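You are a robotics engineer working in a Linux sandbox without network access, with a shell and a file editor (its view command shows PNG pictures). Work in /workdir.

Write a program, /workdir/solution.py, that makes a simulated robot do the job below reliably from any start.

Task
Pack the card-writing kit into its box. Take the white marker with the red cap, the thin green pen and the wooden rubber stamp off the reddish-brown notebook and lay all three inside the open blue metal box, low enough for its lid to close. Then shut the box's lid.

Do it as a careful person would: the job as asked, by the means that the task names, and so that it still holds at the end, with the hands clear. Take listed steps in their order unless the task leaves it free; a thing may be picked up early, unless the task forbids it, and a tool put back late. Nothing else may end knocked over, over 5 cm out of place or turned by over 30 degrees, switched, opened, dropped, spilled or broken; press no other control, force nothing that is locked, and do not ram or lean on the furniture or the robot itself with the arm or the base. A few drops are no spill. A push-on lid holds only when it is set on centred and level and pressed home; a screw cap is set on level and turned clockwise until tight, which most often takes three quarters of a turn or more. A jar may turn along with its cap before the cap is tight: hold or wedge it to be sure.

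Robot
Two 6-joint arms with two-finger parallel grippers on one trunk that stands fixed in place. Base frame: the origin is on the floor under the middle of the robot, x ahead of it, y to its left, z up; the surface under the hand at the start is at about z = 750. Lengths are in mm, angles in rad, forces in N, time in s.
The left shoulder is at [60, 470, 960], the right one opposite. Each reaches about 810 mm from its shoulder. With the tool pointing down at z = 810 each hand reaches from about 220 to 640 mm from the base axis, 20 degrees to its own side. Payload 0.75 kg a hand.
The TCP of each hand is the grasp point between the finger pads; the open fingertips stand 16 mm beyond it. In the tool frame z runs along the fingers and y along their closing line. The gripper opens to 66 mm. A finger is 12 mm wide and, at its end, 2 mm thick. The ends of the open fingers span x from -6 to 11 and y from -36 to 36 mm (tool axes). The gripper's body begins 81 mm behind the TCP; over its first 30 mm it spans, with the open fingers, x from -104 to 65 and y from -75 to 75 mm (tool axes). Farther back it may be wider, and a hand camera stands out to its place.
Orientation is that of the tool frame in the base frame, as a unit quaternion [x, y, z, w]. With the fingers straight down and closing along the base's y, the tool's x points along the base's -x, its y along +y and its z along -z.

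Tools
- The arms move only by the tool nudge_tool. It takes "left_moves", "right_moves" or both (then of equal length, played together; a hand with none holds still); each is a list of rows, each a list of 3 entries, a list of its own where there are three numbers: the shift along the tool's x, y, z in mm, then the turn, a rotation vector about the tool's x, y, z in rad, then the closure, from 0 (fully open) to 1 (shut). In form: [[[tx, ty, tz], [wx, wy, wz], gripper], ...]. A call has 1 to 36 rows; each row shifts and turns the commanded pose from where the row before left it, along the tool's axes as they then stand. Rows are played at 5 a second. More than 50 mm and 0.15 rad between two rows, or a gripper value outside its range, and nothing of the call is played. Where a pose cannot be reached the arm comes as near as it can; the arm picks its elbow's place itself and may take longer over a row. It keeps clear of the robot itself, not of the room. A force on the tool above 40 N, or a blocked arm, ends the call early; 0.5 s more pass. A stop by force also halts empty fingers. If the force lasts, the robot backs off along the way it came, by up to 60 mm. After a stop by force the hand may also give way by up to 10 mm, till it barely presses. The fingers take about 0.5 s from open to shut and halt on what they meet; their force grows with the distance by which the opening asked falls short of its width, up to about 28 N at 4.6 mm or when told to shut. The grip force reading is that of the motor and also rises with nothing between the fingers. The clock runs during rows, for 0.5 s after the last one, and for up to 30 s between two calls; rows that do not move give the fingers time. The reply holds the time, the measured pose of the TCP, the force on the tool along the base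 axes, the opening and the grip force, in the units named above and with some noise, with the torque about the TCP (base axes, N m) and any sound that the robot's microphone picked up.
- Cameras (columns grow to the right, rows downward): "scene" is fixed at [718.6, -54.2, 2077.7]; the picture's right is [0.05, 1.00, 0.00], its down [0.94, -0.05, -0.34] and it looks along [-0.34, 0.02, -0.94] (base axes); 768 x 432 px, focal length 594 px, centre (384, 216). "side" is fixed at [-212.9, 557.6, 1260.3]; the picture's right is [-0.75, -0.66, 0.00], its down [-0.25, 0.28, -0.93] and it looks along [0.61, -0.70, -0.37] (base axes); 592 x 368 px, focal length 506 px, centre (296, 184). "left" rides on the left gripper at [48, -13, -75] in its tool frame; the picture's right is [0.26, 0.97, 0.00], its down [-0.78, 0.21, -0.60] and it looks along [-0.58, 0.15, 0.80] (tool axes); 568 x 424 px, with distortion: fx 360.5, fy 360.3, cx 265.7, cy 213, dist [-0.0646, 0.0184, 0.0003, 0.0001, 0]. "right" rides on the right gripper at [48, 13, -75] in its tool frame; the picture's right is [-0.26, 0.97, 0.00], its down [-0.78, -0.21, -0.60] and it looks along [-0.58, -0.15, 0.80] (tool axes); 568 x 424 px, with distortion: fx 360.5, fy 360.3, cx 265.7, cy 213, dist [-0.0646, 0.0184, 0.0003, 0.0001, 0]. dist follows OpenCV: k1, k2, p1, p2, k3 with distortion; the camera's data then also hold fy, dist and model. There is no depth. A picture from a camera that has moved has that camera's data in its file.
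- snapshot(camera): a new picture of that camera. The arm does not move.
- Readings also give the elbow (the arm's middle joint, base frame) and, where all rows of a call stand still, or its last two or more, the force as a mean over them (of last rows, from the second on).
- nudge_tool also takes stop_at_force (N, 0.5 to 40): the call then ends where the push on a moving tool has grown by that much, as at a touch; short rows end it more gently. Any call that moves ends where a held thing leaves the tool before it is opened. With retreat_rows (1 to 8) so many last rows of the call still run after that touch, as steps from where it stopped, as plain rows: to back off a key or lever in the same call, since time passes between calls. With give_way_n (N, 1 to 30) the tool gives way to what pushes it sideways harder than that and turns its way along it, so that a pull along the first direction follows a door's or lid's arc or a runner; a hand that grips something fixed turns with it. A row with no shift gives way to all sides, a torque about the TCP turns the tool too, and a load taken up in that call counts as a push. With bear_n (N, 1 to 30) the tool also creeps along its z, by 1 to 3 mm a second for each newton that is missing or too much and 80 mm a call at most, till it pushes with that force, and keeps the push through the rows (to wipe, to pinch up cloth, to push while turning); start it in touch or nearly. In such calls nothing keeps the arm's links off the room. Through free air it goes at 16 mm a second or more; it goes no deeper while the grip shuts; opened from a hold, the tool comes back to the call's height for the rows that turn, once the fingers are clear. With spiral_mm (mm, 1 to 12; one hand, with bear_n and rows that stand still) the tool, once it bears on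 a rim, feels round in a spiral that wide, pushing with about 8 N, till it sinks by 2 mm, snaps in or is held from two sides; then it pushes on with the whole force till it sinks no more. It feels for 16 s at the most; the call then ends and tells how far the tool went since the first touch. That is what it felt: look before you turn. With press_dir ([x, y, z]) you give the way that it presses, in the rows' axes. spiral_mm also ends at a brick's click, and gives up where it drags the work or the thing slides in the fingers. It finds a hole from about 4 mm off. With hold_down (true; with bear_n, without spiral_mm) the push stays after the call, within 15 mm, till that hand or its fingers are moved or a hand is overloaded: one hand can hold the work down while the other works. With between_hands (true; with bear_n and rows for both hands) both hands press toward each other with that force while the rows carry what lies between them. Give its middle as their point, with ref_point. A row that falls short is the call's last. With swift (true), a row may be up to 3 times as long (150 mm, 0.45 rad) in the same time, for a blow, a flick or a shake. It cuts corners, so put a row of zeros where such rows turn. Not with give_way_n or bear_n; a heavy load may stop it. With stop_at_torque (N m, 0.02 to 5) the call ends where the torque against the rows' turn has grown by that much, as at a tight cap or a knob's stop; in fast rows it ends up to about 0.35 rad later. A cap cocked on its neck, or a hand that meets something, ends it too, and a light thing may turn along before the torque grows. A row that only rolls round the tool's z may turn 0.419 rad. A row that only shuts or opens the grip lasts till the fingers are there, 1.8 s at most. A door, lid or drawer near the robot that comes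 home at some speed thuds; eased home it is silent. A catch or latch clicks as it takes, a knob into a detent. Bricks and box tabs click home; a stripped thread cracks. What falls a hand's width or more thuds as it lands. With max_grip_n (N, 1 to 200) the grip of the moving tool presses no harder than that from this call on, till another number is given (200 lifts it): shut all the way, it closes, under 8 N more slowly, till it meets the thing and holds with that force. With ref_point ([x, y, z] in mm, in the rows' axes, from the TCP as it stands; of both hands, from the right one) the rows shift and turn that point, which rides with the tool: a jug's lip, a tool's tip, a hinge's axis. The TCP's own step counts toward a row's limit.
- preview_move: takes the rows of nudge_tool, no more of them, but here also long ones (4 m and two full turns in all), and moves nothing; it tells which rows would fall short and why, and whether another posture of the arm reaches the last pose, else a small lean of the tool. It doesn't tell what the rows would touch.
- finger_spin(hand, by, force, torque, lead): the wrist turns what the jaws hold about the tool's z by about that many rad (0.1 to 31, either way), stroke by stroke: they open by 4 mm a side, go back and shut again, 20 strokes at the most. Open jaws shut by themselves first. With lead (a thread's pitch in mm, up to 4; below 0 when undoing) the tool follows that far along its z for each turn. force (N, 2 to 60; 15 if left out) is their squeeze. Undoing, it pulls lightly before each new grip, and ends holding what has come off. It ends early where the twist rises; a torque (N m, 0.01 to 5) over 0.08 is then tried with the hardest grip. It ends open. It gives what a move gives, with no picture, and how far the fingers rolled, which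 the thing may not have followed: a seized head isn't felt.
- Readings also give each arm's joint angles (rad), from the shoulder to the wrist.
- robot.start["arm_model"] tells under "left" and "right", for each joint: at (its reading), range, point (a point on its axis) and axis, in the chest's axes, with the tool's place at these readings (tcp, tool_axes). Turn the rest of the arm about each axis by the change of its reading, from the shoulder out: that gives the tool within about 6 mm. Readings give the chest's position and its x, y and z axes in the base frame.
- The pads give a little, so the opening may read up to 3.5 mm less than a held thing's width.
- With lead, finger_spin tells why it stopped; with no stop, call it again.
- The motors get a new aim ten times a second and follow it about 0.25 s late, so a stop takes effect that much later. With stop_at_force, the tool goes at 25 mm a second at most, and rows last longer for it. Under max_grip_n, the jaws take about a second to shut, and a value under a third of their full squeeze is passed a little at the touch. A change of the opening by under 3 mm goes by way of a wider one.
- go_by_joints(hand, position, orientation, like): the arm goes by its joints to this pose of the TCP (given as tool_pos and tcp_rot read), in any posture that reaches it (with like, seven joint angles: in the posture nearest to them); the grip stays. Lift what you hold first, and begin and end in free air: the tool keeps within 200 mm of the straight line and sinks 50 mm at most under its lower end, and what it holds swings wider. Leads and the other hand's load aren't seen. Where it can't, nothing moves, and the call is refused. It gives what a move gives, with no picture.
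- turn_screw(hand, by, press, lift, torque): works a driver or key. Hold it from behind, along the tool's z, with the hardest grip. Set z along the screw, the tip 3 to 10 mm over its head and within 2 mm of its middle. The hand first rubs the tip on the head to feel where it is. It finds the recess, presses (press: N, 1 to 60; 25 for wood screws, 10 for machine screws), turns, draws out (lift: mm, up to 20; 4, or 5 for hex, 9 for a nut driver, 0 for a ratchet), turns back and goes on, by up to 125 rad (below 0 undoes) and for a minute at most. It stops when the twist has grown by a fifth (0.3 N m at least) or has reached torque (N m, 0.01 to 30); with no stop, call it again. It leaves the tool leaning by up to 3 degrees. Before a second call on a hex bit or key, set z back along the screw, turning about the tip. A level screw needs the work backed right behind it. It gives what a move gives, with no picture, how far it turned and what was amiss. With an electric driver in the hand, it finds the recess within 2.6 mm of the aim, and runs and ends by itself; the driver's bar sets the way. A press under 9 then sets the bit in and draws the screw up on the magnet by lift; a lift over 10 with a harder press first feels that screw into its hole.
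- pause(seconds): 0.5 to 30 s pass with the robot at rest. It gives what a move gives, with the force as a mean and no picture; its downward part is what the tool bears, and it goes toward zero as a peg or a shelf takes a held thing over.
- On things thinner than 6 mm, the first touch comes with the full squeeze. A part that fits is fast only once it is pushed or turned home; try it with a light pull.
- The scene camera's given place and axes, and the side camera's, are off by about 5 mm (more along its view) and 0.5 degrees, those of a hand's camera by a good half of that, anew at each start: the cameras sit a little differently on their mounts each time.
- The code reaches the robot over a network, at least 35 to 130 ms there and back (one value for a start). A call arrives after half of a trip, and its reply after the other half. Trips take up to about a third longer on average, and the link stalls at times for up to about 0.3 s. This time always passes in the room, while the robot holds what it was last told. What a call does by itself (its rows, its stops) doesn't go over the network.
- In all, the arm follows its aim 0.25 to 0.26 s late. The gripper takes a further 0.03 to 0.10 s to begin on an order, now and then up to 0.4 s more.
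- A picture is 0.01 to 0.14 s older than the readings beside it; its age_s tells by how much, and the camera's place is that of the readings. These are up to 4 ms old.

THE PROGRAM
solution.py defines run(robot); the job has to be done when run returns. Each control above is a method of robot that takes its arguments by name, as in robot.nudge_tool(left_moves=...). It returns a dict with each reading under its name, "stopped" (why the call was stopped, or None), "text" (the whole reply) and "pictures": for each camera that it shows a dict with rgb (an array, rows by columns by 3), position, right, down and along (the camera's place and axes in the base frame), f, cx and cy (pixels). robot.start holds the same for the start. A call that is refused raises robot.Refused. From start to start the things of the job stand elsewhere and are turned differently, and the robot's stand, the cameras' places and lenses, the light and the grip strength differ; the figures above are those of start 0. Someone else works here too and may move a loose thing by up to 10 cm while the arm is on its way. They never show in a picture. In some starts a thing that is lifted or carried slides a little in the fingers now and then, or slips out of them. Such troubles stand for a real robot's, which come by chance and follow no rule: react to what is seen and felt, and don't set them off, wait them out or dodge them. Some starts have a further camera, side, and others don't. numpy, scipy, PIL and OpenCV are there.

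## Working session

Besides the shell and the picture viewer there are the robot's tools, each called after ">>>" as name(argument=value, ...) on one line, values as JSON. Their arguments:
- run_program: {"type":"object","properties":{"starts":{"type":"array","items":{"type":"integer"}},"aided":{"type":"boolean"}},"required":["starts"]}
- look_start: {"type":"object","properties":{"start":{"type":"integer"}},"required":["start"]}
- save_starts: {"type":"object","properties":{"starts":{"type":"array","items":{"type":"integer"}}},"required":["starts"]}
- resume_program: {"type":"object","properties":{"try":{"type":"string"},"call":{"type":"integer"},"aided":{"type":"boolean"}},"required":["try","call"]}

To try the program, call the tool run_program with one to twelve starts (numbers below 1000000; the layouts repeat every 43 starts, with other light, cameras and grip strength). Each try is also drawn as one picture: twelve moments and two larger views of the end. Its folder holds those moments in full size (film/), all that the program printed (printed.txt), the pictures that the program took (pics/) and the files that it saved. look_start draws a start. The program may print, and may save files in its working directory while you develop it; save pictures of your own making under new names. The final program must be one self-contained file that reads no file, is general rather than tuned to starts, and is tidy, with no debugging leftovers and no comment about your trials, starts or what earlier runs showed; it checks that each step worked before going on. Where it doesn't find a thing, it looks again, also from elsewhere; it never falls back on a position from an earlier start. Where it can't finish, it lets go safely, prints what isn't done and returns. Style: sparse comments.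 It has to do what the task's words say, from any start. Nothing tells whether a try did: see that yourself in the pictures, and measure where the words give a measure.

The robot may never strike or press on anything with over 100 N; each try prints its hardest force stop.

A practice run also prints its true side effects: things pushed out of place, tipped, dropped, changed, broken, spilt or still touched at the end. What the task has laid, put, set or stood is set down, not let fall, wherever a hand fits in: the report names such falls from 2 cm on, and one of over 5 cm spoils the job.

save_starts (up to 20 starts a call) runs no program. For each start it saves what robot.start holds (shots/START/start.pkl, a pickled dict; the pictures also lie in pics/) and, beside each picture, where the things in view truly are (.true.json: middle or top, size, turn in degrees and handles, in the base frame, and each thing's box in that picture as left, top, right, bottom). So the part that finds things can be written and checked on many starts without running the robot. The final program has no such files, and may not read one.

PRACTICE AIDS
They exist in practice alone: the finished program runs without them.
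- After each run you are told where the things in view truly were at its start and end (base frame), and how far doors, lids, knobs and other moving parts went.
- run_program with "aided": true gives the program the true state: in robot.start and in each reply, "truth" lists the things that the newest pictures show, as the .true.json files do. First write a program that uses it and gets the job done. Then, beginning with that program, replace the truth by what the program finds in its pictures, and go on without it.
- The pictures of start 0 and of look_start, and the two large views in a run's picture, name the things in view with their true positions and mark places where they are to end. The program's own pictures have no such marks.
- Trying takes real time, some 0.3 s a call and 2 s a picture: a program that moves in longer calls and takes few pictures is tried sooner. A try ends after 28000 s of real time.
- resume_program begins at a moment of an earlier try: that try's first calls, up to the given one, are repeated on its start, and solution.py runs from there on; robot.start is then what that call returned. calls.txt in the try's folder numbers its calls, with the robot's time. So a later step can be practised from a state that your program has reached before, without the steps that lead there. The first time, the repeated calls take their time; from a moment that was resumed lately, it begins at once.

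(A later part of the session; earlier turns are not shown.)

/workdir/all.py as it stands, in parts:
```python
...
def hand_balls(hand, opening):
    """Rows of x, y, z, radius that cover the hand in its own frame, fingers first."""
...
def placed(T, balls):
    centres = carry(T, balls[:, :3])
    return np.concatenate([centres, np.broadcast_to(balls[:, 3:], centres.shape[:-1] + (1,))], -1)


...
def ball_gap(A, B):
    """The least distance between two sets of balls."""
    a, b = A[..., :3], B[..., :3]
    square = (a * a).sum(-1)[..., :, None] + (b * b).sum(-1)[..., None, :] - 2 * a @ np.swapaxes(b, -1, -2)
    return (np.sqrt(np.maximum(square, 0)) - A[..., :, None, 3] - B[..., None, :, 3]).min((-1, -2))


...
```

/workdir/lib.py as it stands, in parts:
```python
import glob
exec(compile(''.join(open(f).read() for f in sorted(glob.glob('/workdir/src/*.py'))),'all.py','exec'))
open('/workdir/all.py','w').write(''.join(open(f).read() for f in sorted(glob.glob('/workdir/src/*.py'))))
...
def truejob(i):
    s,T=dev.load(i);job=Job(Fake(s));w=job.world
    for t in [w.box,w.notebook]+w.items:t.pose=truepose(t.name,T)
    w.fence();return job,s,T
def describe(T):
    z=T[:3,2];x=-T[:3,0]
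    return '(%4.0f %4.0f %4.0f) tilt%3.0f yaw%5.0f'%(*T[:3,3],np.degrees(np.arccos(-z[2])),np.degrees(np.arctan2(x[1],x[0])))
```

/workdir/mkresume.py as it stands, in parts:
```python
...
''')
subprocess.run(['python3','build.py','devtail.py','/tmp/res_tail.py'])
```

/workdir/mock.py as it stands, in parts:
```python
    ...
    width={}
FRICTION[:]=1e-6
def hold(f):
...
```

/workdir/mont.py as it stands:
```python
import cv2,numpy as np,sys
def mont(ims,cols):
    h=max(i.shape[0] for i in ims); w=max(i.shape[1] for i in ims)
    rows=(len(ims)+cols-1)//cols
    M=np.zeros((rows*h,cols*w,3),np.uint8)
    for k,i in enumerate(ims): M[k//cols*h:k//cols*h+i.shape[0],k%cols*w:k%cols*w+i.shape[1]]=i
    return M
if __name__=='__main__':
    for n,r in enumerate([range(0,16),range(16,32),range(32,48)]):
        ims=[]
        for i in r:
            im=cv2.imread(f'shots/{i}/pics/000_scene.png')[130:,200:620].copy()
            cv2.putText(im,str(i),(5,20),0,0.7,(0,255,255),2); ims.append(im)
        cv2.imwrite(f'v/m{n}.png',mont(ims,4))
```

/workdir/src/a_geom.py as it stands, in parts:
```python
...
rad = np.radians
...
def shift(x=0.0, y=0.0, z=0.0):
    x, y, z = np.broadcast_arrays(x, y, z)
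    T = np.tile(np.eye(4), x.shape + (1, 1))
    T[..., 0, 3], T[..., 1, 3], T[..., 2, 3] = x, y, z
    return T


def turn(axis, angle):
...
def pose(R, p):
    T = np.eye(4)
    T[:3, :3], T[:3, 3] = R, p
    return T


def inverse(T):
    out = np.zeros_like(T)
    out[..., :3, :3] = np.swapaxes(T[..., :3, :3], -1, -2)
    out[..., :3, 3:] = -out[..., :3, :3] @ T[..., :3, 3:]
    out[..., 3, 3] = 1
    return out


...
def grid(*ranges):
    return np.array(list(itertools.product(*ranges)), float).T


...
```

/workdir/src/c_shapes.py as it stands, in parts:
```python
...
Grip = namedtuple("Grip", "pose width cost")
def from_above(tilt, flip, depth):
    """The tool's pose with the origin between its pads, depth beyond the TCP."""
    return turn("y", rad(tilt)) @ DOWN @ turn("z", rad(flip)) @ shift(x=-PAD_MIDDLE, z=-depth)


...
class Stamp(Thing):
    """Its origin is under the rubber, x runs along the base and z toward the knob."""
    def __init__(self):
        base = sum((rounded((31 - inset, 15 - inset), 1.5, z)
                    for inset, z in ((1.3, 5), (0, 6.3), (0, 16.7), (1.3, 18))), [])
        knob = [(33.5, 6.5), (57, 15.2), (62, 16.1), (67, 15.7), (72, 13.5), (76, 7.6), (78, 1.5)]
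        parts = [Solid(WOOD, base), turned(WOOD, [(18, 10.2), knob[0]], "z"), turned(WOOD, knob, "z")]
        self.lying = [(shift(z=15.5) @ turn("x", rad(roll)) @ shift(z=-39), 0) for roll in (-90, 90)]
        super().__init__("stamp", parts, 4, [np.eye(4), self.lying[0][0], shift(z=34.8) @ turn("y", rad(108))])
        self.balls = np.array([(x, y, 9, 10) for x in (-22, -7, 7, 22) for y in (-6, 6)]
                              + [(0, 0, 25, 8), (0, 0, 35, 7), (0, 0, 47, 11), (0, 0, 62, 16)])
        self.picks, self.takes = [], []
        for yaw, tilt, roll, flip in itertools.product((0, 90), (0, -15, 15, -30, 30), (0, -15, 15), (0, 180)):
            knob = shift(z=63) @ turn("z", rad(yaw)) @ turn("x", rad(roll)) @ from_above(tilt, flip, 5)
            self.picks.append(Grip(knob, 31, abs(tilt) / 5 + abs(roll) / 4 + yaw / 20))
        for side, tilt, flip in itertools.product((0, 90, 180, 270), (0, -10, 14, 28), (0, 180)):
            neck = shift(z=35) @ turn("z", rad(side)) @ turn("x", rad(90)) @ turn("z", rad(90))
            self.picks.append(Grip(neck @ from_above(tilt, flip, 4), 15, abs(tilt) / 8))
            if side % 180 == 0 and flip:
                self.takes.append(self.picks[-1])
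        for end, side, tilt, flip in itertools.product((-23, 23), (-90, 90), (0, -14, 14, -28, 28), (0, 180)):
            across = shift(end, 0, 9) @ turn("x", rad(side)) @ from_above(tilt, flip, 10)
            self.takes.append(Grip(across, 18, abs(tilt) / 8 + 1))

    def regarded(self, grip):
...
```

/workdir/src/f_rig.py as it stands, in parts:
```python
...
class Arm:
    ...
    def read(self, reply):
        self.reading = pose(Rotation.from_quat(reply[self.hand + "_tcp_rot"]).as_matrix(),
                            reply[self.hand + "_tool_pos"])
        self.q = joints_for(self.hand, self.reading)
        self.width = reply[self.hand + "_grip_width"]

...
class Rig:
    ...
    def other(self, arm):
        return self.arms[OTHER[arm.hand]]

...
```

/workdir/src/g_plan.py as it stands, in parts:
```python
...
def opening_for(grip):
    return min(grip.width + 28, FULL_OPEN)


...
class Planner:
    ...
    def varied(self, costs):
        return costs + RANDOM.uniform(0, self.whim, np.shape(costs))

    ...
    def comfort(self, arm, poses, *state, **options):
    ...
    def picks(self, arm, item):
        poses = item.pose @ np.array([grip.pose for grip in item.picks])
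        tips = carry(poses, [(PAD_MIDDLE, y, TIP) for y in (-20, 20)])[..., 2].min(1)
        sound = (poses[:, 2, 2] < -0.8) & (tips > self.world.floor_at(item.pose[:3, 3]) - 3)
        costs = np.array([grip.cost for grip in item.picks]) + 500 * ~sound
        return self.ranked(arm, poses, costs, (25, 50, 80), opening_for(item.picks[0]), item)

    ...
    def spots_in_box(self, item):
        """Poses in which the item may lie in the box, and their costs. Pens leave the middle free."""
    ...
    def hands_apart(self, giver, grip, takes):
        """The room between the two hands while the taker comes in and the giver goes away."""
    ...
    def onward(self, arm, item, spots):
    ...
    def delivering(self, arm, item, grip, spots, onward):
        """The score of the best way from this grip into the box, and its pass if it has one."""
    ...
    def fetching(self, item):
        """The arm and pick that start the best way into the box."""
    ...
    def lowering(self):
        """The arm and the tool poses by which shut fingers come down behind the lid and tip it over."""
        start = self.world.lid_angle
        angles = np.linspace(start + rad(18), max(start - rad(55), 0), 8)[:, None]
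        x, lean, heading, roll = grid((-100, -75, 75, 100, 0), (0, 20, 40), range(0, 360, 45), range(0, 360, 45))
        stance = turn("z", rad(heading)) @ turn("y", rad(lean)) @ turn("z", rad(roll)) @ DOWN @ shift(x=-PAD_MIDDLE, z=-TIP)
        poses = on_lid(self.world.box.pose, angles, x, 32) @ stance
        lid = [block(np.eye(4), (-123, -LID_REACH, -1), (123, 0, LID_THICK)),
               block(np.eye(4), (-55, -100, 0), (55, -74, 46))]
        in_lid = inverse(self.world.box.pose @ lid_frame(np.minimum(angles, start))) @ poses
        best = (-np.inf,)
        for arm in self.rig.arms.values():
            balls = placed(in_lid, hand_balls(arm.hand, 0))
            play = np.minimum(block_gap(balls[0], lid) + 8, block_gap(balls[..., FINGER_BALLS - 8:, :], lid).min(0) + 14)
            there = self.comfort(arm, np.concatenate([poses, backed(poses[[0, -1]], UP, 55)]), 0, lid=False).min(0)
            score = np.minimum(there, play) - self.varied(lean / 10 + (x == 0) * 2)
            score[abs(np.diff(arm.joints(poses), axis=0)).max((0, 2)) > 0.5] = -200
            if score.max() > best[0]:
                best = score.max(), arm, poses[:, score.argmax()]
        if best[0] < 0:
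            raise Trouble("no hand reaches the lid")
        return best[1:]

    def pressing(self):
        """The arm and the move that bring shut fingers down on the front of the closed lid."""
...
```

```bash
cd /workdir && sed -i 's/^FRICTION\[:\]=1e-6/aim_range=lambda q:(q,q)/' mock.py && python3 - <<'E'
from lib import *
st=Stamp()
for g in st.takes[:8]: print('toolx',g.pose[:3,0].round(2).tolist(),'toolz',g.pose[:3,2].round(2).tolist(),g.pose[:3,3])
job,s,T=truejob(0);a=job.arms[0]
for k in (0,1):
    print(st.picks[k].pose[:3,1],job.planner.hands_apart(a,st.picks[k],st.takes))
for g in st.takes:
    b=placed(g.pose@shift(z=-np.array([0,5,10,20])),hand_balls('right',opening_for(g)));print('%.0f'%ball_gap(b,st.balls).min(),end=' ')
E
cat > u6.py <<'E'
from lib import *
import sys
for i in range(int(sys.argv[1]),int(sys.argv[2])):
    job,s,T=truejob(i);w=job.world;P=job.planner;t0=time.time()
    for it in w.items: it.pose=w.box.pose@it.lying[0][0]
    try:
        arm,poses=P.lowering();L=inverse(w.box.pose)@poses[0]
        out='%s x%4.0f z%s c%3.0f %s'%(arm.hand[0],L[0,3],L[:3,2],P.comfort(arm,poses,0,lid=False).min(),describe(poses[0]))
    except Trouble as e: out=str(e)
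    w.lid_angle=0;arm,m=P.pressing()
    print('%2d'%i,out,'| press',arm.hand[0],'%.0f'%m.score,'%.0fs'%(time.time()-t0),flush=True)
E
(timeout 500 python3 u6.py 0 22 > /tmp/a.txt & timeout 500 python3 u6.py 22 43 > /tmp/b.txt; wait); cat /tmp/a.txt /tmp/b.txt
```

```text
toolx [-0.0, -0.0, 1.0] toolz [0.0, 1.0, 0.0] [ 0.  -4.  32.5]
toolx [-0.0, -0.17, 0.98] toolz [0.0, 0.98, 0.17] [ 0.  -3.5 31.8]
toolx [-0.0, 0.24, 0.97] toolz [-0.0, 0.97, -0.24] [ 0.  -4.5 33.5]
toolx [-0.0, 0.47, 0.88] toolz [-0.0, 0.88, -0.47] [ 0.  -4.7 34.7]
toolx [0.0, 0.0, 1.0] toolz [-0.0, -1.0, 0.0] [ 0.   4.  32.5]
toolx [0.0, 0.17, 0.98] toolz [-0.0, -0.98, 0.17] [ 0.   3.5 31.8]
toolx [0.0, -0.24, 0.97] toolz [-0.0, -0.97, -0.24] [ 0.   4.5 33.5]
toolx [0.0, -0.47, 0.88] toolz [-0.0, -0.88, -0.47] [ 0.   4.7 34.7]
[0. 1. 0.] [ 3.6  7.5  0.6 -8.9  3.6  7.5  0.6 -9.7 13.3 13.6 16.3 16.6 11.5 11.6 19.9 20.2  7.9  8.3 13.3 13.6 16.3 16.6 11.5 11.6 19.9 20.2  7.9  8.3 14.  13.8 11.6 11.4 17.2 16.9  8.3  7.8 20.9 20.6 14.
 13.8 11.6 11.4 17.2 16.9  8.3  7.8 20.9 20.6]
[ 0. -1.  0.] [ 3.6  7.5  0.6 -9.7  3.6  7.5  0.6 -8.9 13.8 14.  16.9 17.2 11.4 11.6 20.6 20.9  7.8  8.3 13.8 14.  16.9 17.2 11.4 11.6 20.6 20.9  7.8  8.3 13.6 13.3 11.6 11.5 16.6 16.3  8.3  7.9 20.2 19.9 13.6
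 13.3 11.6 11.5 16.6 16.3  8.3  7.9 20.2 19.9]
3 1 7 6 3 1 7 6 7 7 9 9 5 5 9 8 1 1 7 7 9 9 5 5 9 8 1 1 7 7 5 5 9 9 1 1 8 9 7 7 5 5 9 9 1 1 8 9  0 l x-100 z[-0.  -0.3 -0.9] c 26 ( 330   82  921) tilt 20 yaw   89 | press r 22 2s
 1 r x  75 z[-0.  -0.3 -0.9] c 26 ( 378 -251  921) tilt 20 yaw  -89 | press l 22 1s
 2 r x 112 z[-0.6 -0.  -0.8] c 26 ( 532 -112  918) tilt 40 yaw -123 | press l 22 2s
 3 no hand reaches the lid | press l 22 1s
 4 l x 100 z[-0.  -0.3 -0.9] c 26 ( 249   10  921) tilt 20 yaw -178 | press r 22 2s
 5 r x 109 z[-0.5 -0.5 -0.8] c 26 ( 522 -248  917) tilt 40 yaw  -54 | press l 22 1s
 6 l x-100 z[-0.  -0.3 -0.9] c 26 ( 326  127  921) tilt 20 yaw   94 | press r 22 1s
 7 l x-100 z[-0.  -0.3 -0.9] c 26 ( 417  126  921) tilt 20 yaw   67 | press r 22 1s
 8 r x-100 z[-0.  -0.3 -0.9] c 26 ( 180 -276  921) tilt 20 yaw -174 | press r 22 2s
 9 r x-100 z[-0.  -0.3 -0.9] c 26 ( 570 -332  921) tilt 20 yaw  -81 | press r 22 1s
10 r x 112 z[-0.6 -0.  -0.8] c 26 ( 511 -173  918) tilt 40 yaw -132 | press l 22 1s
11 l x  75 z[-0.  -0.3 -0.9] c 26 ( 151   -2  921) tilt 20 yaw -169 | press l 22 2s
12 l x-110 z[ 0.6 -0.  -0.8] c 13 ( 462   78  919) tilt 40 yaw -156 | press l 22 1s
13 r x-100 z[-0.  -0.3 -0.9] c 26 ( 524 -356  921) tilt 20 yaw  -87 | press r 22 1s
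14 r x-100 z[ 0.  -0.3 -0.9] c 26 ( 504 -260  921) tilt 20 yaw  -68 | press r 22 1s
15 l x-100 z[-0.  -0.3 -0.9] c 26 ( 336  115  921) tilt 20 yaw   90 | press r 22 1s
16 r x-100 z[-0.  -0.3 -0.9] c 26 ( 442 -293  921) tilt 20 yaw  -96 | press l 22 2s
17 l x-100 z[-0.  -0.3 -0.9] c 26 ( 320  130  921) tilt 20 yaw   75 | press r 22 1s
18 r x-102 z[-0.  -0.3 -0.9] c 26 ( 285 -354  921) tilt 20 yaw  -92 | press r 22 2s
19 l x  75 z[-0.  -0.3 -0.9] c 26 ( 194   13  921) tilt 20 yaw  164 | press r 22 2s
20 r x-100 z[-0.  -0.3 -0.9] c 26 ( 463 -255  921) tilt 20 yaw  -88 | press l 22 2s
21 r x  75 z[-0.  -0.3 -0.9] c 26 ( 372 -207  921) tilt 20 yaw -105 | press l 21 1s
22 r x-102 z[-0.  -0.3 -0.9] c 26 ( 247 -302  921) tilt 20 yaw  -72 | press r 22 2s
23 l x-100 z[-0.  -0.3 -0.9] c 26 ( 310   98  921) tilt 20 yaw   87 | press r 22 1s
24 r x-100 z[-0.  -0.3 -0.9] c 26 ( 494 -306  921) tilt 20 yaw  -87 | press r 22 2s
25 l x-110 z[ 0.6 -0.  -0.8] c 10 ( 518  130  919) tilt 40 yaw -154 | press l 22 1s
26 r x-100 z[-0.  -0.3 -0.9] c 26 ( 535 -235  921) tilt 20 yaw  -70 | press l 22 1s
27 l x-102 z[-0.  -0.3 -0.9] c 26 ( 219  112  921) tilt 20 yaw  155 | press r 22 2s
28 l x-100 z[ 0.  -0.3 -0.9] c 26 ( 263   42  921) tilt 20 yaw   78 | press r 22 2s
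29 l x  75 z[-0.  -0.3 -0.9] c 26 ( 151   -5  921) tilt 20 yaw  174 | press r 22 2s
30 l x  75 z[-0.  -0.3 -0.9] c 26 ( 163    3  921) tilt 20 yaw  165 | press r 22 2s
31 r x-100 z[-0.  -0.3 -0.9] c 26 ( 137 -244  921) tilt 20 yaw  170 | press r 22 2s
32 l x-100 z[-0.  -0.3 -0.9] c 26 ( 387  181  921) tilt 20 yaw   72 | press r 22 1s
33 r x-100 z[-0.  -0.3 -0.9] c 26 ( 505 -245  921) tilt 20 yaw  -76 | press l 22 2s
34 r x-100 z[-0.  -0.3 -0.9] c 26 ( 470 -264  921) tilt 20 yaw  -86 | press l 22 1s
35 l x  75 z[-0.  -0.3 -0.9] c 26 ( 225   79  921) tilt 20 yaw  157 | press r 22 2s
36 l x  75 z[-0.  -0.3 -0.9] c 26 ( 201  -35  921) tilt 20 yaw -178 | press r 22 2s
37 r x  75 z[-0.  -0.3 -0.9] c 26 ( 408 -243  921) tilt 20 yaw  -77 | press l 22 1s
38 l x  75 z[-0.  -0.3 -0.9] c 26 ( 143  -40  921) tilt 20 yaw  175 | press r 22 2s
39 r x-100 z[-0.  -0.3 -0.9] c 26 ( 505 -313  921) tilt 20 yaw  -81 | press r 22 2s
40 l x-100 z[-0.  -0.3 -0.9] c 26 ( 313  129  921) tilt 20 yaw   77 | press r 22 1s
41 l x-102 z[-0.  -0.3 -0.9] c 26 ( 194   55  921) tilt 20 yaw  154 | press r 22 2s
42 r x-100 z[-0.  -0.3 -0.9] c 26 ( 479 -258  921) tilt 20 yaw  -94 | press l 22 1s
```

```bash
cd /workdir && cat > ed.py <<'E'
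def sub(p,a,b):
    p='/workdir/src/'+p if '/' not in p and p!='devtail.py' else p
    s=open(p).read();assert s.count(a)==1,(p,a[:50],s.count(a));open(p,'w').write(s.replace(a,b))
def between(p,a,b,new):
    p='/workdir/src/'+p if '/' not in p and p!='devtail.py' else p
    s=open(p).read();i=s.index(a);j=s.index(b,i) if b else len(s);open(p,'w').write(s[:i]+new+s[j:])
E
python3 - <<'E'
from ed import *
sub('c_shapes.py','''            if side % 180 == 0 and flip:
                self.takes.append(self.picks[-1])
        for end, side, tilt, flip in itertools.product((-23, 23), (-90, 90), (0, -14, 14, -28, 28), (0, 180)):
            across = shift(end, 0, 9) @ turn("x", rad(side)) @ from_above(tilt, flip, 10)
            self.takes.append(Grip(across, 18, abs(tilt) / 8 + 1))
''','''        for end, side, tilt, flip in itertools.product((-1, 1), (-90, 90), (0, -14, 14, 28), (0, 180)):
            across = shift(23 * end, 0, 9) @ turn("x", rad(side)) @ from_above(tilt * end, flip, 9)
            self.takes.append(Grip(across, 18, abs(tilt) / 8))
''')
sub('g_plan.py','grid((-100, -75, 75, 100, 0), (0, 20, 40), range(0, 360, 45), range(0, 360, 45))','grid((-100, -70, 70, 100), (20, 40, 60, 80), range(0, 360, 30), range(0, 360, 45))')
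sub('g_plan.py','self.varied(lean / 10 + (x == 0) * 2)','self.varied(lean / 10 + abs(x) / 40)')
E
cat > u7.py <<'E'
from lib import *
import sys
for i in range(int(sys.argv[1]),int(sys.argv[2])):
    job,s,T=truejob(i);w=job.world;P=job.planner;t0=time.time();st=w.items[2]
    for it,y in zip(w.items[:2],(-45,45)): it.pose=w.box.pose@shift(0,y,2)@it.lying[0][0]
    try:
        arm,pick=P.fetching(st);g=st.picks[pick.index];sp=P.spots_in_box(st);o=job.rig.other(arm);on=P.onward(o,st,sp)
        sc,m=P.delivering(arm,st,g,sp,on)
        out='%s pick %3.0f pass %3.0f place %3.0f apart %2.0f giver %s taker %s down %.2f'%(arm.hand[0],pick.score,m.score,on(m.take),P.hands_apart(arm,g,[m.take])[0],describe(m.giver_pose),describe(m.giver_pose@inverse(g.pose)@m.take.pose)[17:],-(m.giver_pose@inverse(g.pose)@m.take.pose@o.mount)[2,2])
    except Trouble as e: out=str(e)
    st.pose=w.box.pose@st.lying[0][0]
    try: arm,poses=P.lowering();out+=' | lid %s %3.0f t%2.0f'%(arm.hand[0],P.comfort(arm,poses,0,lid=False).min(),np.degrees(np.arccos(-poses[0,2,2])))
    except Trouble as e: out+=str(e)
    print('%2d'%i,out,'%.0fs'%(time.time()-t0),flush=True)
E
(timeout 560 python3 u7.py 0 22 > /tmp/a.txt & timeout 560 python3 u7.py 22 43 > /tmp/b.txt; wait); cat /tmp/a.txt /tmp/b.txt | sed 's/  */ /g'
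```

```text
 0 l pick 17 pass 24 place 21 apart 13 giver ( 280 -18 956) tilt 60 yaw -130 taker tilt 35 yaw 25 down 0.75 | lid l 26 t20 7s
 1 l pick 26 pass 27 place 21 apart 12 giver ( 342 89 907) tilt 55 yaw 180 taker tilt 35 yaw 0 down 0.75 | lid r 26 t20 7s
 2 l pick 26 pass 24 place 21 apart 13 giver ( 348 39 957) tilt 55 yaw -0 taker tilt 35 yaw 0 down 0.74 | lid r 26 t60 8s
 3 l pick 26 pass 27 place 21 apart 12 giver ( 342 89 907) tilt 55 yaw 180 taker tilt 35 yaw 0 down 0.75 | lid r 26 t60 7s
 4 l pick 26 pass 23 place 18 apart 13 giver ( 392 89 907) tilt 55 yaw 0 taker tilt 35 yaw -0 down 0.75 | lid l 26 t20 8s
 5 l pick 26 pass 25 place 21 apart 12 giver ( 298 89 907) tilt 55 yaw 180 taker tilt 35 yaw 0 down 0.74 | lid r 26 t20 8s
 6 l pick 18 pass 24 place 21 apart 16 giver ( 280 -18 906) tilt 60 yaw -130 taker tilt 37 yaw 33 down 0.84 | lid l 26 t20 6s
 7 l pick 20 pass 27 place 21 apart 13 giver ( 325 -18 906) tilt 60 yaw -130 taker tilt 35 yaw 25 down 0.74 | lid l 26 t20 5s
 8 l pick 26 pass 27 place 21 apart 12 giver ( 342 89 907) tilt 55 yaw 180 taker tilt 35 yaw 0 down 0.75 | lid r 26 t20 10s
 9 l pick 26 pass 27 place 21 apart 12 giver ( 342 89 907) tilt 55 yaw 180 taker tilt 35 yaw 0 down 0.75 | lid r 26 t20 8s
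10 l pick 26 pass 25 place 21 apart 13 giver ( 348 39 957) tilt 55 yaw -0 taker tilt 35 yaw 0 down 0.75 | lid r 26 t60 8s
11 l pick 26 pass 27 place 21 apart 12 giver ( 342 89 907) tilt 55 yaw 180 taker tilt 35 yaw 0 down 0.75 | lid l 26 t20 8s
12 l pick 26 pass 25 place 21 apart 13 giver ( 302 39 907) tilt 55 yaw -0 taker tilt 35 yaw 0 down 0.74 | lid r 26 t80 8s
13 l pick 26 pass 27 place 21 apart 12 giver ( 342 89 907) tilt 55 yaw 180 taker tilt 35 yaw 0 down 0.75 | lid r 26 t20 8s
14 l pick 26 pass 27 place 21 apart 12 giver ( 342 89 907) tilt 55 yaw 180 taker tilt 35 yaw 0 down 0.75 | lid r 26 t20 8s
15 l pick 20 pass 23 place 21 apart 13 giver ( 283 -23 965) tilt 44 yaw -145 taker tilt 48 yaw 25 down 0.65 | lid l 26 t20 7s
16 l pick 26 pass 27 place 21 apart 12 giver ( 342 89 907) tilt 55 yaw 180 taker tilt 35 yaw 0 down 0.75 | lid r 26 t20 8s
17 l pick 18 pass 25 place 21 apart 13 giver ( 283 -24 914) tilt 50 yaw -134 taker tilt 48 yaw 25 down 0.65 | lid l 26 t20 6s
18 l pick 26 pass 27 place 21 apart 12 giver ( 342 89 907) tilt 55 yaw 180 taker tilt 35 yaw 0 down 0.75 | lid r 26 t20 10s
19 l pick 26 pass 27 place 21 apart 12 giver ( 342 89 907) tilt 55 yaw 180 taker tilt 35 yaw 0 down 0.75 | lid l 26 t20 7s
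20 l pick 26 pass 27 place 21 apart 12 giver ( 342 89 907) tilt 55 yaw 180 taker tilt 35 yaw 0 down 0.74 | lid r 26 t20 8s
21 l pick 26 pass 11 place 8 apart 12 giver ( 392 89 907) tilt 55 yaw 0 taker tilt 35 yaw -180 down 0.57 | lid r 26 t20 6s
22 l pick 26 pass 27 place 21 apart 12 giver ( 342 89 907) tilt 55 yaw 180 taker tilt 35 yaw 0 down 0.75 | lid r 26 t20 9s
23 l pick 23 pass 23 place 21 apart 13 giver ( 328 -23 1015) tilt 44 yaw -145 taker tilt 48 yaw 25 down 0.65 | lid l 26 t20 7s
24 l pick 26 pass 27 place 21 apart 12 giver ( 342 89 907) tilt 55 yaw 180 taker tilt 35 yaw 0 down 0.74 | lid r 26 t20 7s
25 l pick 26 pass 25 place 20 apart 12 giver ( 342 89 907) tilt 55 yaw 180 taker tilt 35 yaw 0 down 0.75 | lid r 22 t80 7s
26 l pick 26 pass 27 place 21 apart 12 giver ( 342 89 907) tilt 55 yaw 180 taker tilt 35 yaw 0 down 0.75 | lid r 26 t20 8s
27 l pick 23 pass 23 place 21 apart 13 giver ( 341 -18 1015) tilt 44 yaw -170 taker tilt 48 yaw 0 down 0.65 | lid l 26 t20 7s
28 l pick 23 pass 22 place 21 apart 13 giver ( 386 -11 1057) tilt 56 yaw -168 taker tilt 35 yaw 0 down 0.75 | lid l 26 t20 8s
29 l pick 26 pass 27 place 21 apart 12 giver ( 342 89 907) tilt 55 yaw 180 taker tilt 35 yaw 0 down 0.74 | lid l 26 t20 8s
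30 l pick 26 pass 27 place 21 apart 12 giver ( 342 89 907) tilt 55 yaw 180 taker tilt 35 yaw 0 down 0.74 | lid l 26 t20 8s
31 l pick 26 pass 27 place 21 apart 12 giver ( 342 89 907) tilt 55 yaw 180 taker tilt 35 yaw 0 down 0.74 | lid r 26 t20 9s
32 l pick 23 pass 24 place 21 apart 13 giver ( 328 -23 965) tilt 44 yaw -145 taker tilt 48 yaw 25 down 0.65 | lid l 26 t20 7s
33 l pick 26 pass 27 place 21 apart 12 giver ( 342 89 907) tilt 55 yaw 180 taker tilt 35 yaw 0 down 0.74 | lid r 26 t20 8s
34 l pick 26 pass 27 place 21 apart 12 giver ( 342 89 907) tilt 55 yaw 180 taker tilt 35 yaw 0 down 0.74 | lid r 26 t20 8s
35 l pick 23 pass 26 place 21 apart 13 giver ( 403 87 907) tilt 56 yaw 167 taker tilt 35 yaw -25 down 0.74 | lid l 26 t20 7s
36 l pick 26 pass 27 place 21 apart 12 giver ( 342 89 907) tilt 55 yaw 180 taker tilt 35 yaw 0 down 0.74 | lid l 26 t20 7s
37 l pick 26 pass 27 place 21 apart 12 giver ( 342 89 907) tilt 55 yaw 180 taker tilt 35 yaw 0 down 0.75 | lid r 26 t20 7s
38 l pick 26 pass 27 place 21 apart 12 giver ( 342 89 907) tilt 55 yaw 180 taker tilt 35 yaw 0 down 0.75 | lid l 26 t20 9s
39 l pick 26 pass 27 place 21 apart 12 giver ( 342 89 907) tilt 55 yaw 180 taker tilt 35 yaw 0 down 0.74 | lid r 26 t20 8s
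40 l pick 18 pass 24 place 21 apart 13 giver ( 280 -18 956) tilt 60 yaw -130 taker tilt 35 yaw 25 down 0.75 | lid l 26 t20 6s
41 l pick 23 pass 23 place 21 apart 13 giver ( 328 -23 1015) tilt 44 yaw -145 taker tilt 48 yaw 25 down 0.65 | lid l 26 t20 8s
42 l pick 26 pass 27 place 21 apart 12 giver ( 342 89 907) tilt 55 yaw 180 taker tilt 35 yaw 0 down 0.74 | lid r 26 t20 7s
```

```bash
cd /workdir && ls && wc -l src/*.py && cat build.py devtail.py
```

```text
D.pkl
G.npy
all.py
build.py
cal.pkl
dev.py
devtail.py
ed.py
exp1.py
exphead.py
fitrod.py
fitstamp.py
fr1.py
fr2.py
lg.sh
lib.py
mkresume.py
mock.py
mont.py
ov.py
pics
rs.py
runs
shots
solution.py
src
src_v1
src_v2
stampposes.pkl
stampviews.pkl
stampviews.py
start0
study.py
sv.py
t1.py
t2.py
t3.py
t4.py
t5.py
t6.py
t7.py
t8.py
t9.py
tab.py
tab2.py
u1.py
u2.py
u3.py
u4.py
u5.py
u6.py
u7.py
v
w1.py
w2.py
w3.py
w4.py
w5.py
w6.py
w7.py
  117 src/a_geom.py
  103 src/b_arm.py
  162 src/c_shapes.py
  239 src/d_vision.py
  120 src/e_world.py
  171 src/f_rig.py
  291 src/g_plan.py
  264 src/h_job.py
 1467 total
import glob,sys
s=''.join(open(f).read() for f in sorted(glob.glob('/workdir/src/*.py')))
for extra in sys.argv[1:]: s+=open(extra).read()
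open('/workdir/solution.py','w').write(s);compile(s,'solution.py','exec');print(len(s.split('\n')),'lines')


# ---- development only
import pickle, time, traceback, faulthandler
np.set_printoptions(precision=1, suppress=True, linewidth=220)
_LOG = open('log.txt', 'w'); _S = {'t': 0.0, 'n': 0, 'calls': 0, 'truth': {}, 'shots': [], 'dump': lambda: None}
def say(*a): print('%5.1f c%d' % (_S['t'], _S['calls']), *a, file=_LOG, flush=True)
def six(x): return np.r_[x[:3], np.degrees(x[3:])]
def desc(T):
    if T is None: return 'None'
    return '(%.0f %.0f %.0f) tilt%.0f yaw%.0f' % (*T[:3, 3], np.degrees(np.arccos(np.clip(abs(T[2, 2]), 0, 1))), np.degrees(np.arctan2(-T[1, 0], -T[0, 0])))
class Spy:
    def __init__(s, robot): s.r = robot; s.start = robot.start; s.Refused = robot.Refused
    def __getattr__(s, name):
        def call(**k):
            r = getattr(s.r, name)(**k); _S['calls'] += 1
            _S['t'] = r.get('time', _S['t'])
            extra = [l for l in r['text'].split('\n') if l and not l.startswith(('left', 'right', 'chest', 'time', 'stops so far', 'truth'))]
            if name != 'snapshot':
                _S['last'] = r
                if extra or r['stopped']: say('   TEXT', r['stopped'], extra)
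            else: _S['pic'] = (k['camera'], r['pictures'][k['camera']])
            if r.get('truth') and name == 'snapshot':
                tr = r['truth']; tr = tr['things'] if isinstance(tr, dict) and 'things' in tr else tr
                _S['truth'] = {t['name']: t for t in tr}
            return r
        return call
def wrap(cls, name, before=None, after=None):
    f = getattr(cls, name)
    def g(self, *a, **k):
        if before: before(self, *a, **k)
        out = f(self, *a, **k)
        if after: after(self, out, *a, **k)
        return out
    setattr(cls, name, g)
def keep(view, things, tag):
    im = view.rgb[..., ::-1].astype(np.uint8).copy()
    for t in things:
        if t.pose is None: continue
        for u, v in view.project(view.outline(t, t.pose)[:, :3]):
            if abs(u) < 3000 and abs(v) < 3000: cv2.circle(im, (int(u * 16), int(v * 16)), 12 if tag == 'scene' else 22, (0, 255, 255), -1, cv2.LINE_AA, 4)
    cv2.putText(im, 'c%d %s' % (_S['calls'], tag), (105 if tag == 'scene' else 5, 18), 0, .6, (255, 0, 255), 2)
    cv2.imwrite('o%03d_%s.jpg' % (_S['calls'], tag), im)
def _state(job):
    return dict(calls=_S['calls'], poses={t.name: t.pose for t in [job.world.box, job.world.notebook] + job.world.items}, held=[t.name for t in job.world.held], lid=job.world.lid_angle,
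                last_seen={t.name: p for t, p in job.world.last_seen.items()}, keep_out=job.world.keep_out,
                arms={h: dict(vars(a), doubt=a.doubt.copy(), load=a.load and a.load.name, grip=a.grip and tuple(a.grip)) for h, a in job.rig.arms.items()})
def _view(self, out, *a): _S['view'] = out; _S['pre'] = _state(_S['job'])
wrap(Rig, 'view', after=_view)
wrap(Job, '__init__', before=lambda job, robot: _S.update(job=job), after=lambda job, out, robot: say('mounts', *[a.mount[:3, 3] - (inverse(a.reading) @ camera_pose(robot.start['pictures'][a.hand]))[:3, 3] for a in job.arms]))
def _shot(kind):
    pic = dict(_S['pic'][1]); pic['rgb'] = cv2.imencode('.png', pic['rgb'])[1]
    _S['shots'].append(dict(_S['pre'], kind=kind, camera=_S['pic'][0], pic=pic, truth=_S['truth'], post=_state(_S['job'])))
def _look(job, out, arm, wanted=()):
    v = _S['view']; _shot('look'); pre = _S['pre']['arms'][arm.hand]['bias']
    was = nudged(tool_pose(arm.hand, arm.q + pre[:6]), pre[6:])
    say('look', arm.hand, out[1], desc(arm.pose), 'innov', six(gap(was, arm.pose)), 'dq', np.degrees(arm.bias[:6]), 'c', six(arm.bias[6:]), ' '.join('%s %.2f/%.2f' % (t.name[0], *v.match(t, t.pose)) for t in job.world.known()))
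    for t in wanted: say('     ', t.name, desc(t.pose))
    keep(v, job.world.known(), arm.hand)
wrap(Job, 'look', None, _look)
_N = {'cash box': 'b', 'cash box lid': 'l', 'notebook': 'n', 'marker pen': 'm', 'pen': 'p', 'rubber stamp': 's'}
def _survey(w, out, v, *a, **k):
    _shot('survey')
    say('survey lid %.0f' % np.degrees(w.lid_angle), ' | '.join('%s %s %.2f/%.2f' % (t.name[0], desc(t.pose), *v.match(t, t.pose)) for t in w.known()))
    if _S['truth']: say('   truth', ' | '.join('%s (%.0f %.0f %.0f) %s' % (s, *_S['truth'][n]['centre'], _S['truth'][n].get('yaw')) for n, s in _N.items() if n in _S['truth']))
    keep(v, w.known(), 'scene')
wrap(World, 'survey', None, _survey)
def _ml0(job, giver, taker): _S['was'] = giver.load_pose
def _ml(job, out, giver, taker):
    it = giver.load; x = gap(_S['was'], it.pose); R = taker.pose[:3, :3].T
    say('load', it.name, 'moved in taker axes', R @ x[:3], np.degrees(R @ x[3:]), '%.2f/%.2f' % _S['view'].match(it, it.pose)); keep(_S['view'], [it] + job.world.known(), taker.hand); _S['shots'][-1].update(kind='load', post=_state(job))
wrap(Job, 'measure_load', _ml0, _ml)
def _follow(rig, out, arm, path, speed, most=0): say('   follow', arm.hand[0], desc(arm.pose), 'miss', six(gap(tool_pose(arm.hand, path[-1]), arm.reading)), 'w', arm.width, 'F', _S['last'][arm.hand + '_force'])
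wrap(Rig, 'follow', after=_follow)
wrap(Rig, 'raise_aim', after=lambda rig, out, arm, o: say('   step %.1f' % o, arm.pose[:3, 3], 'F', _S['last'][arm.hand + '_force']))
wrap(Rig, 'set_opening', after=lambda rig, out, arm, o: say('   opening', arm.hand[0], o, arm.width, _S['last'][arm.hand + '_gripper_force']))
def _fetch(p, out, item):
    arm, pick = out; say('PLAN', item.name, arm.hand, 'pick %.0f' % pick.score, desc(pick.pose))
wrap(Planner, 'fetching', after=_fetch)
wrap(Planner, 'lowering', after=lambda p, out: say('PLAN lid', out[0].hand, len(out[1]), desc(out[1][0]), desc(out[1][-1])))
wrap(Planner, 'pressing', after=lambda p, out: say('PLAN press', out[0].hand, desc(out[1].pose)))
wrap(Job, 'pass_over', before=lambda job, arm, m: say('PASS', arm.hand, '%.0f' % m.score, desc(m.giver_pose)))
wrap(Job, 'set_down', before=lambda job, arm, s: say('SET_DOWN', arm.hand))
wrap(Job, 'hold', after=lambda job, out, arm, item, grip, w: say('HOLD', arm.hand, 'off', six(gap(np.eye(4), inverse(item.pose @ grip.pose) @ arm.pose))))
wrap(Job, 'forget_load', before=lambda job, arm: say('LET GO', desc(arm.load_pose)))
_ti = Trouble.__init__
def _trouble(self, *a): say('TROUBLE', *a); Exception.__init__(self, *a)
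Trouble.__init__ = _trouble
_run = run
def run(robot):
    t0 = time.time(); faulthandler.dump_traceback_later(3600, exit=True, file=_LOG)
    try: _run(Spy(robot))
    except Exception: say(traceback.format_exc()); print(traceback.format_exc()[-600:])
    finally:
        faulthandler.cancel_dump_traceback_later(); pickle.dump(_S["shots"], open('shots.pkl', 'wb')); print('sim %.0f s, real %.0f s, cpu %.0f s, %d calls' % (_S['t'], time.time() - t0, time.process_time(), _S['calls']))
```

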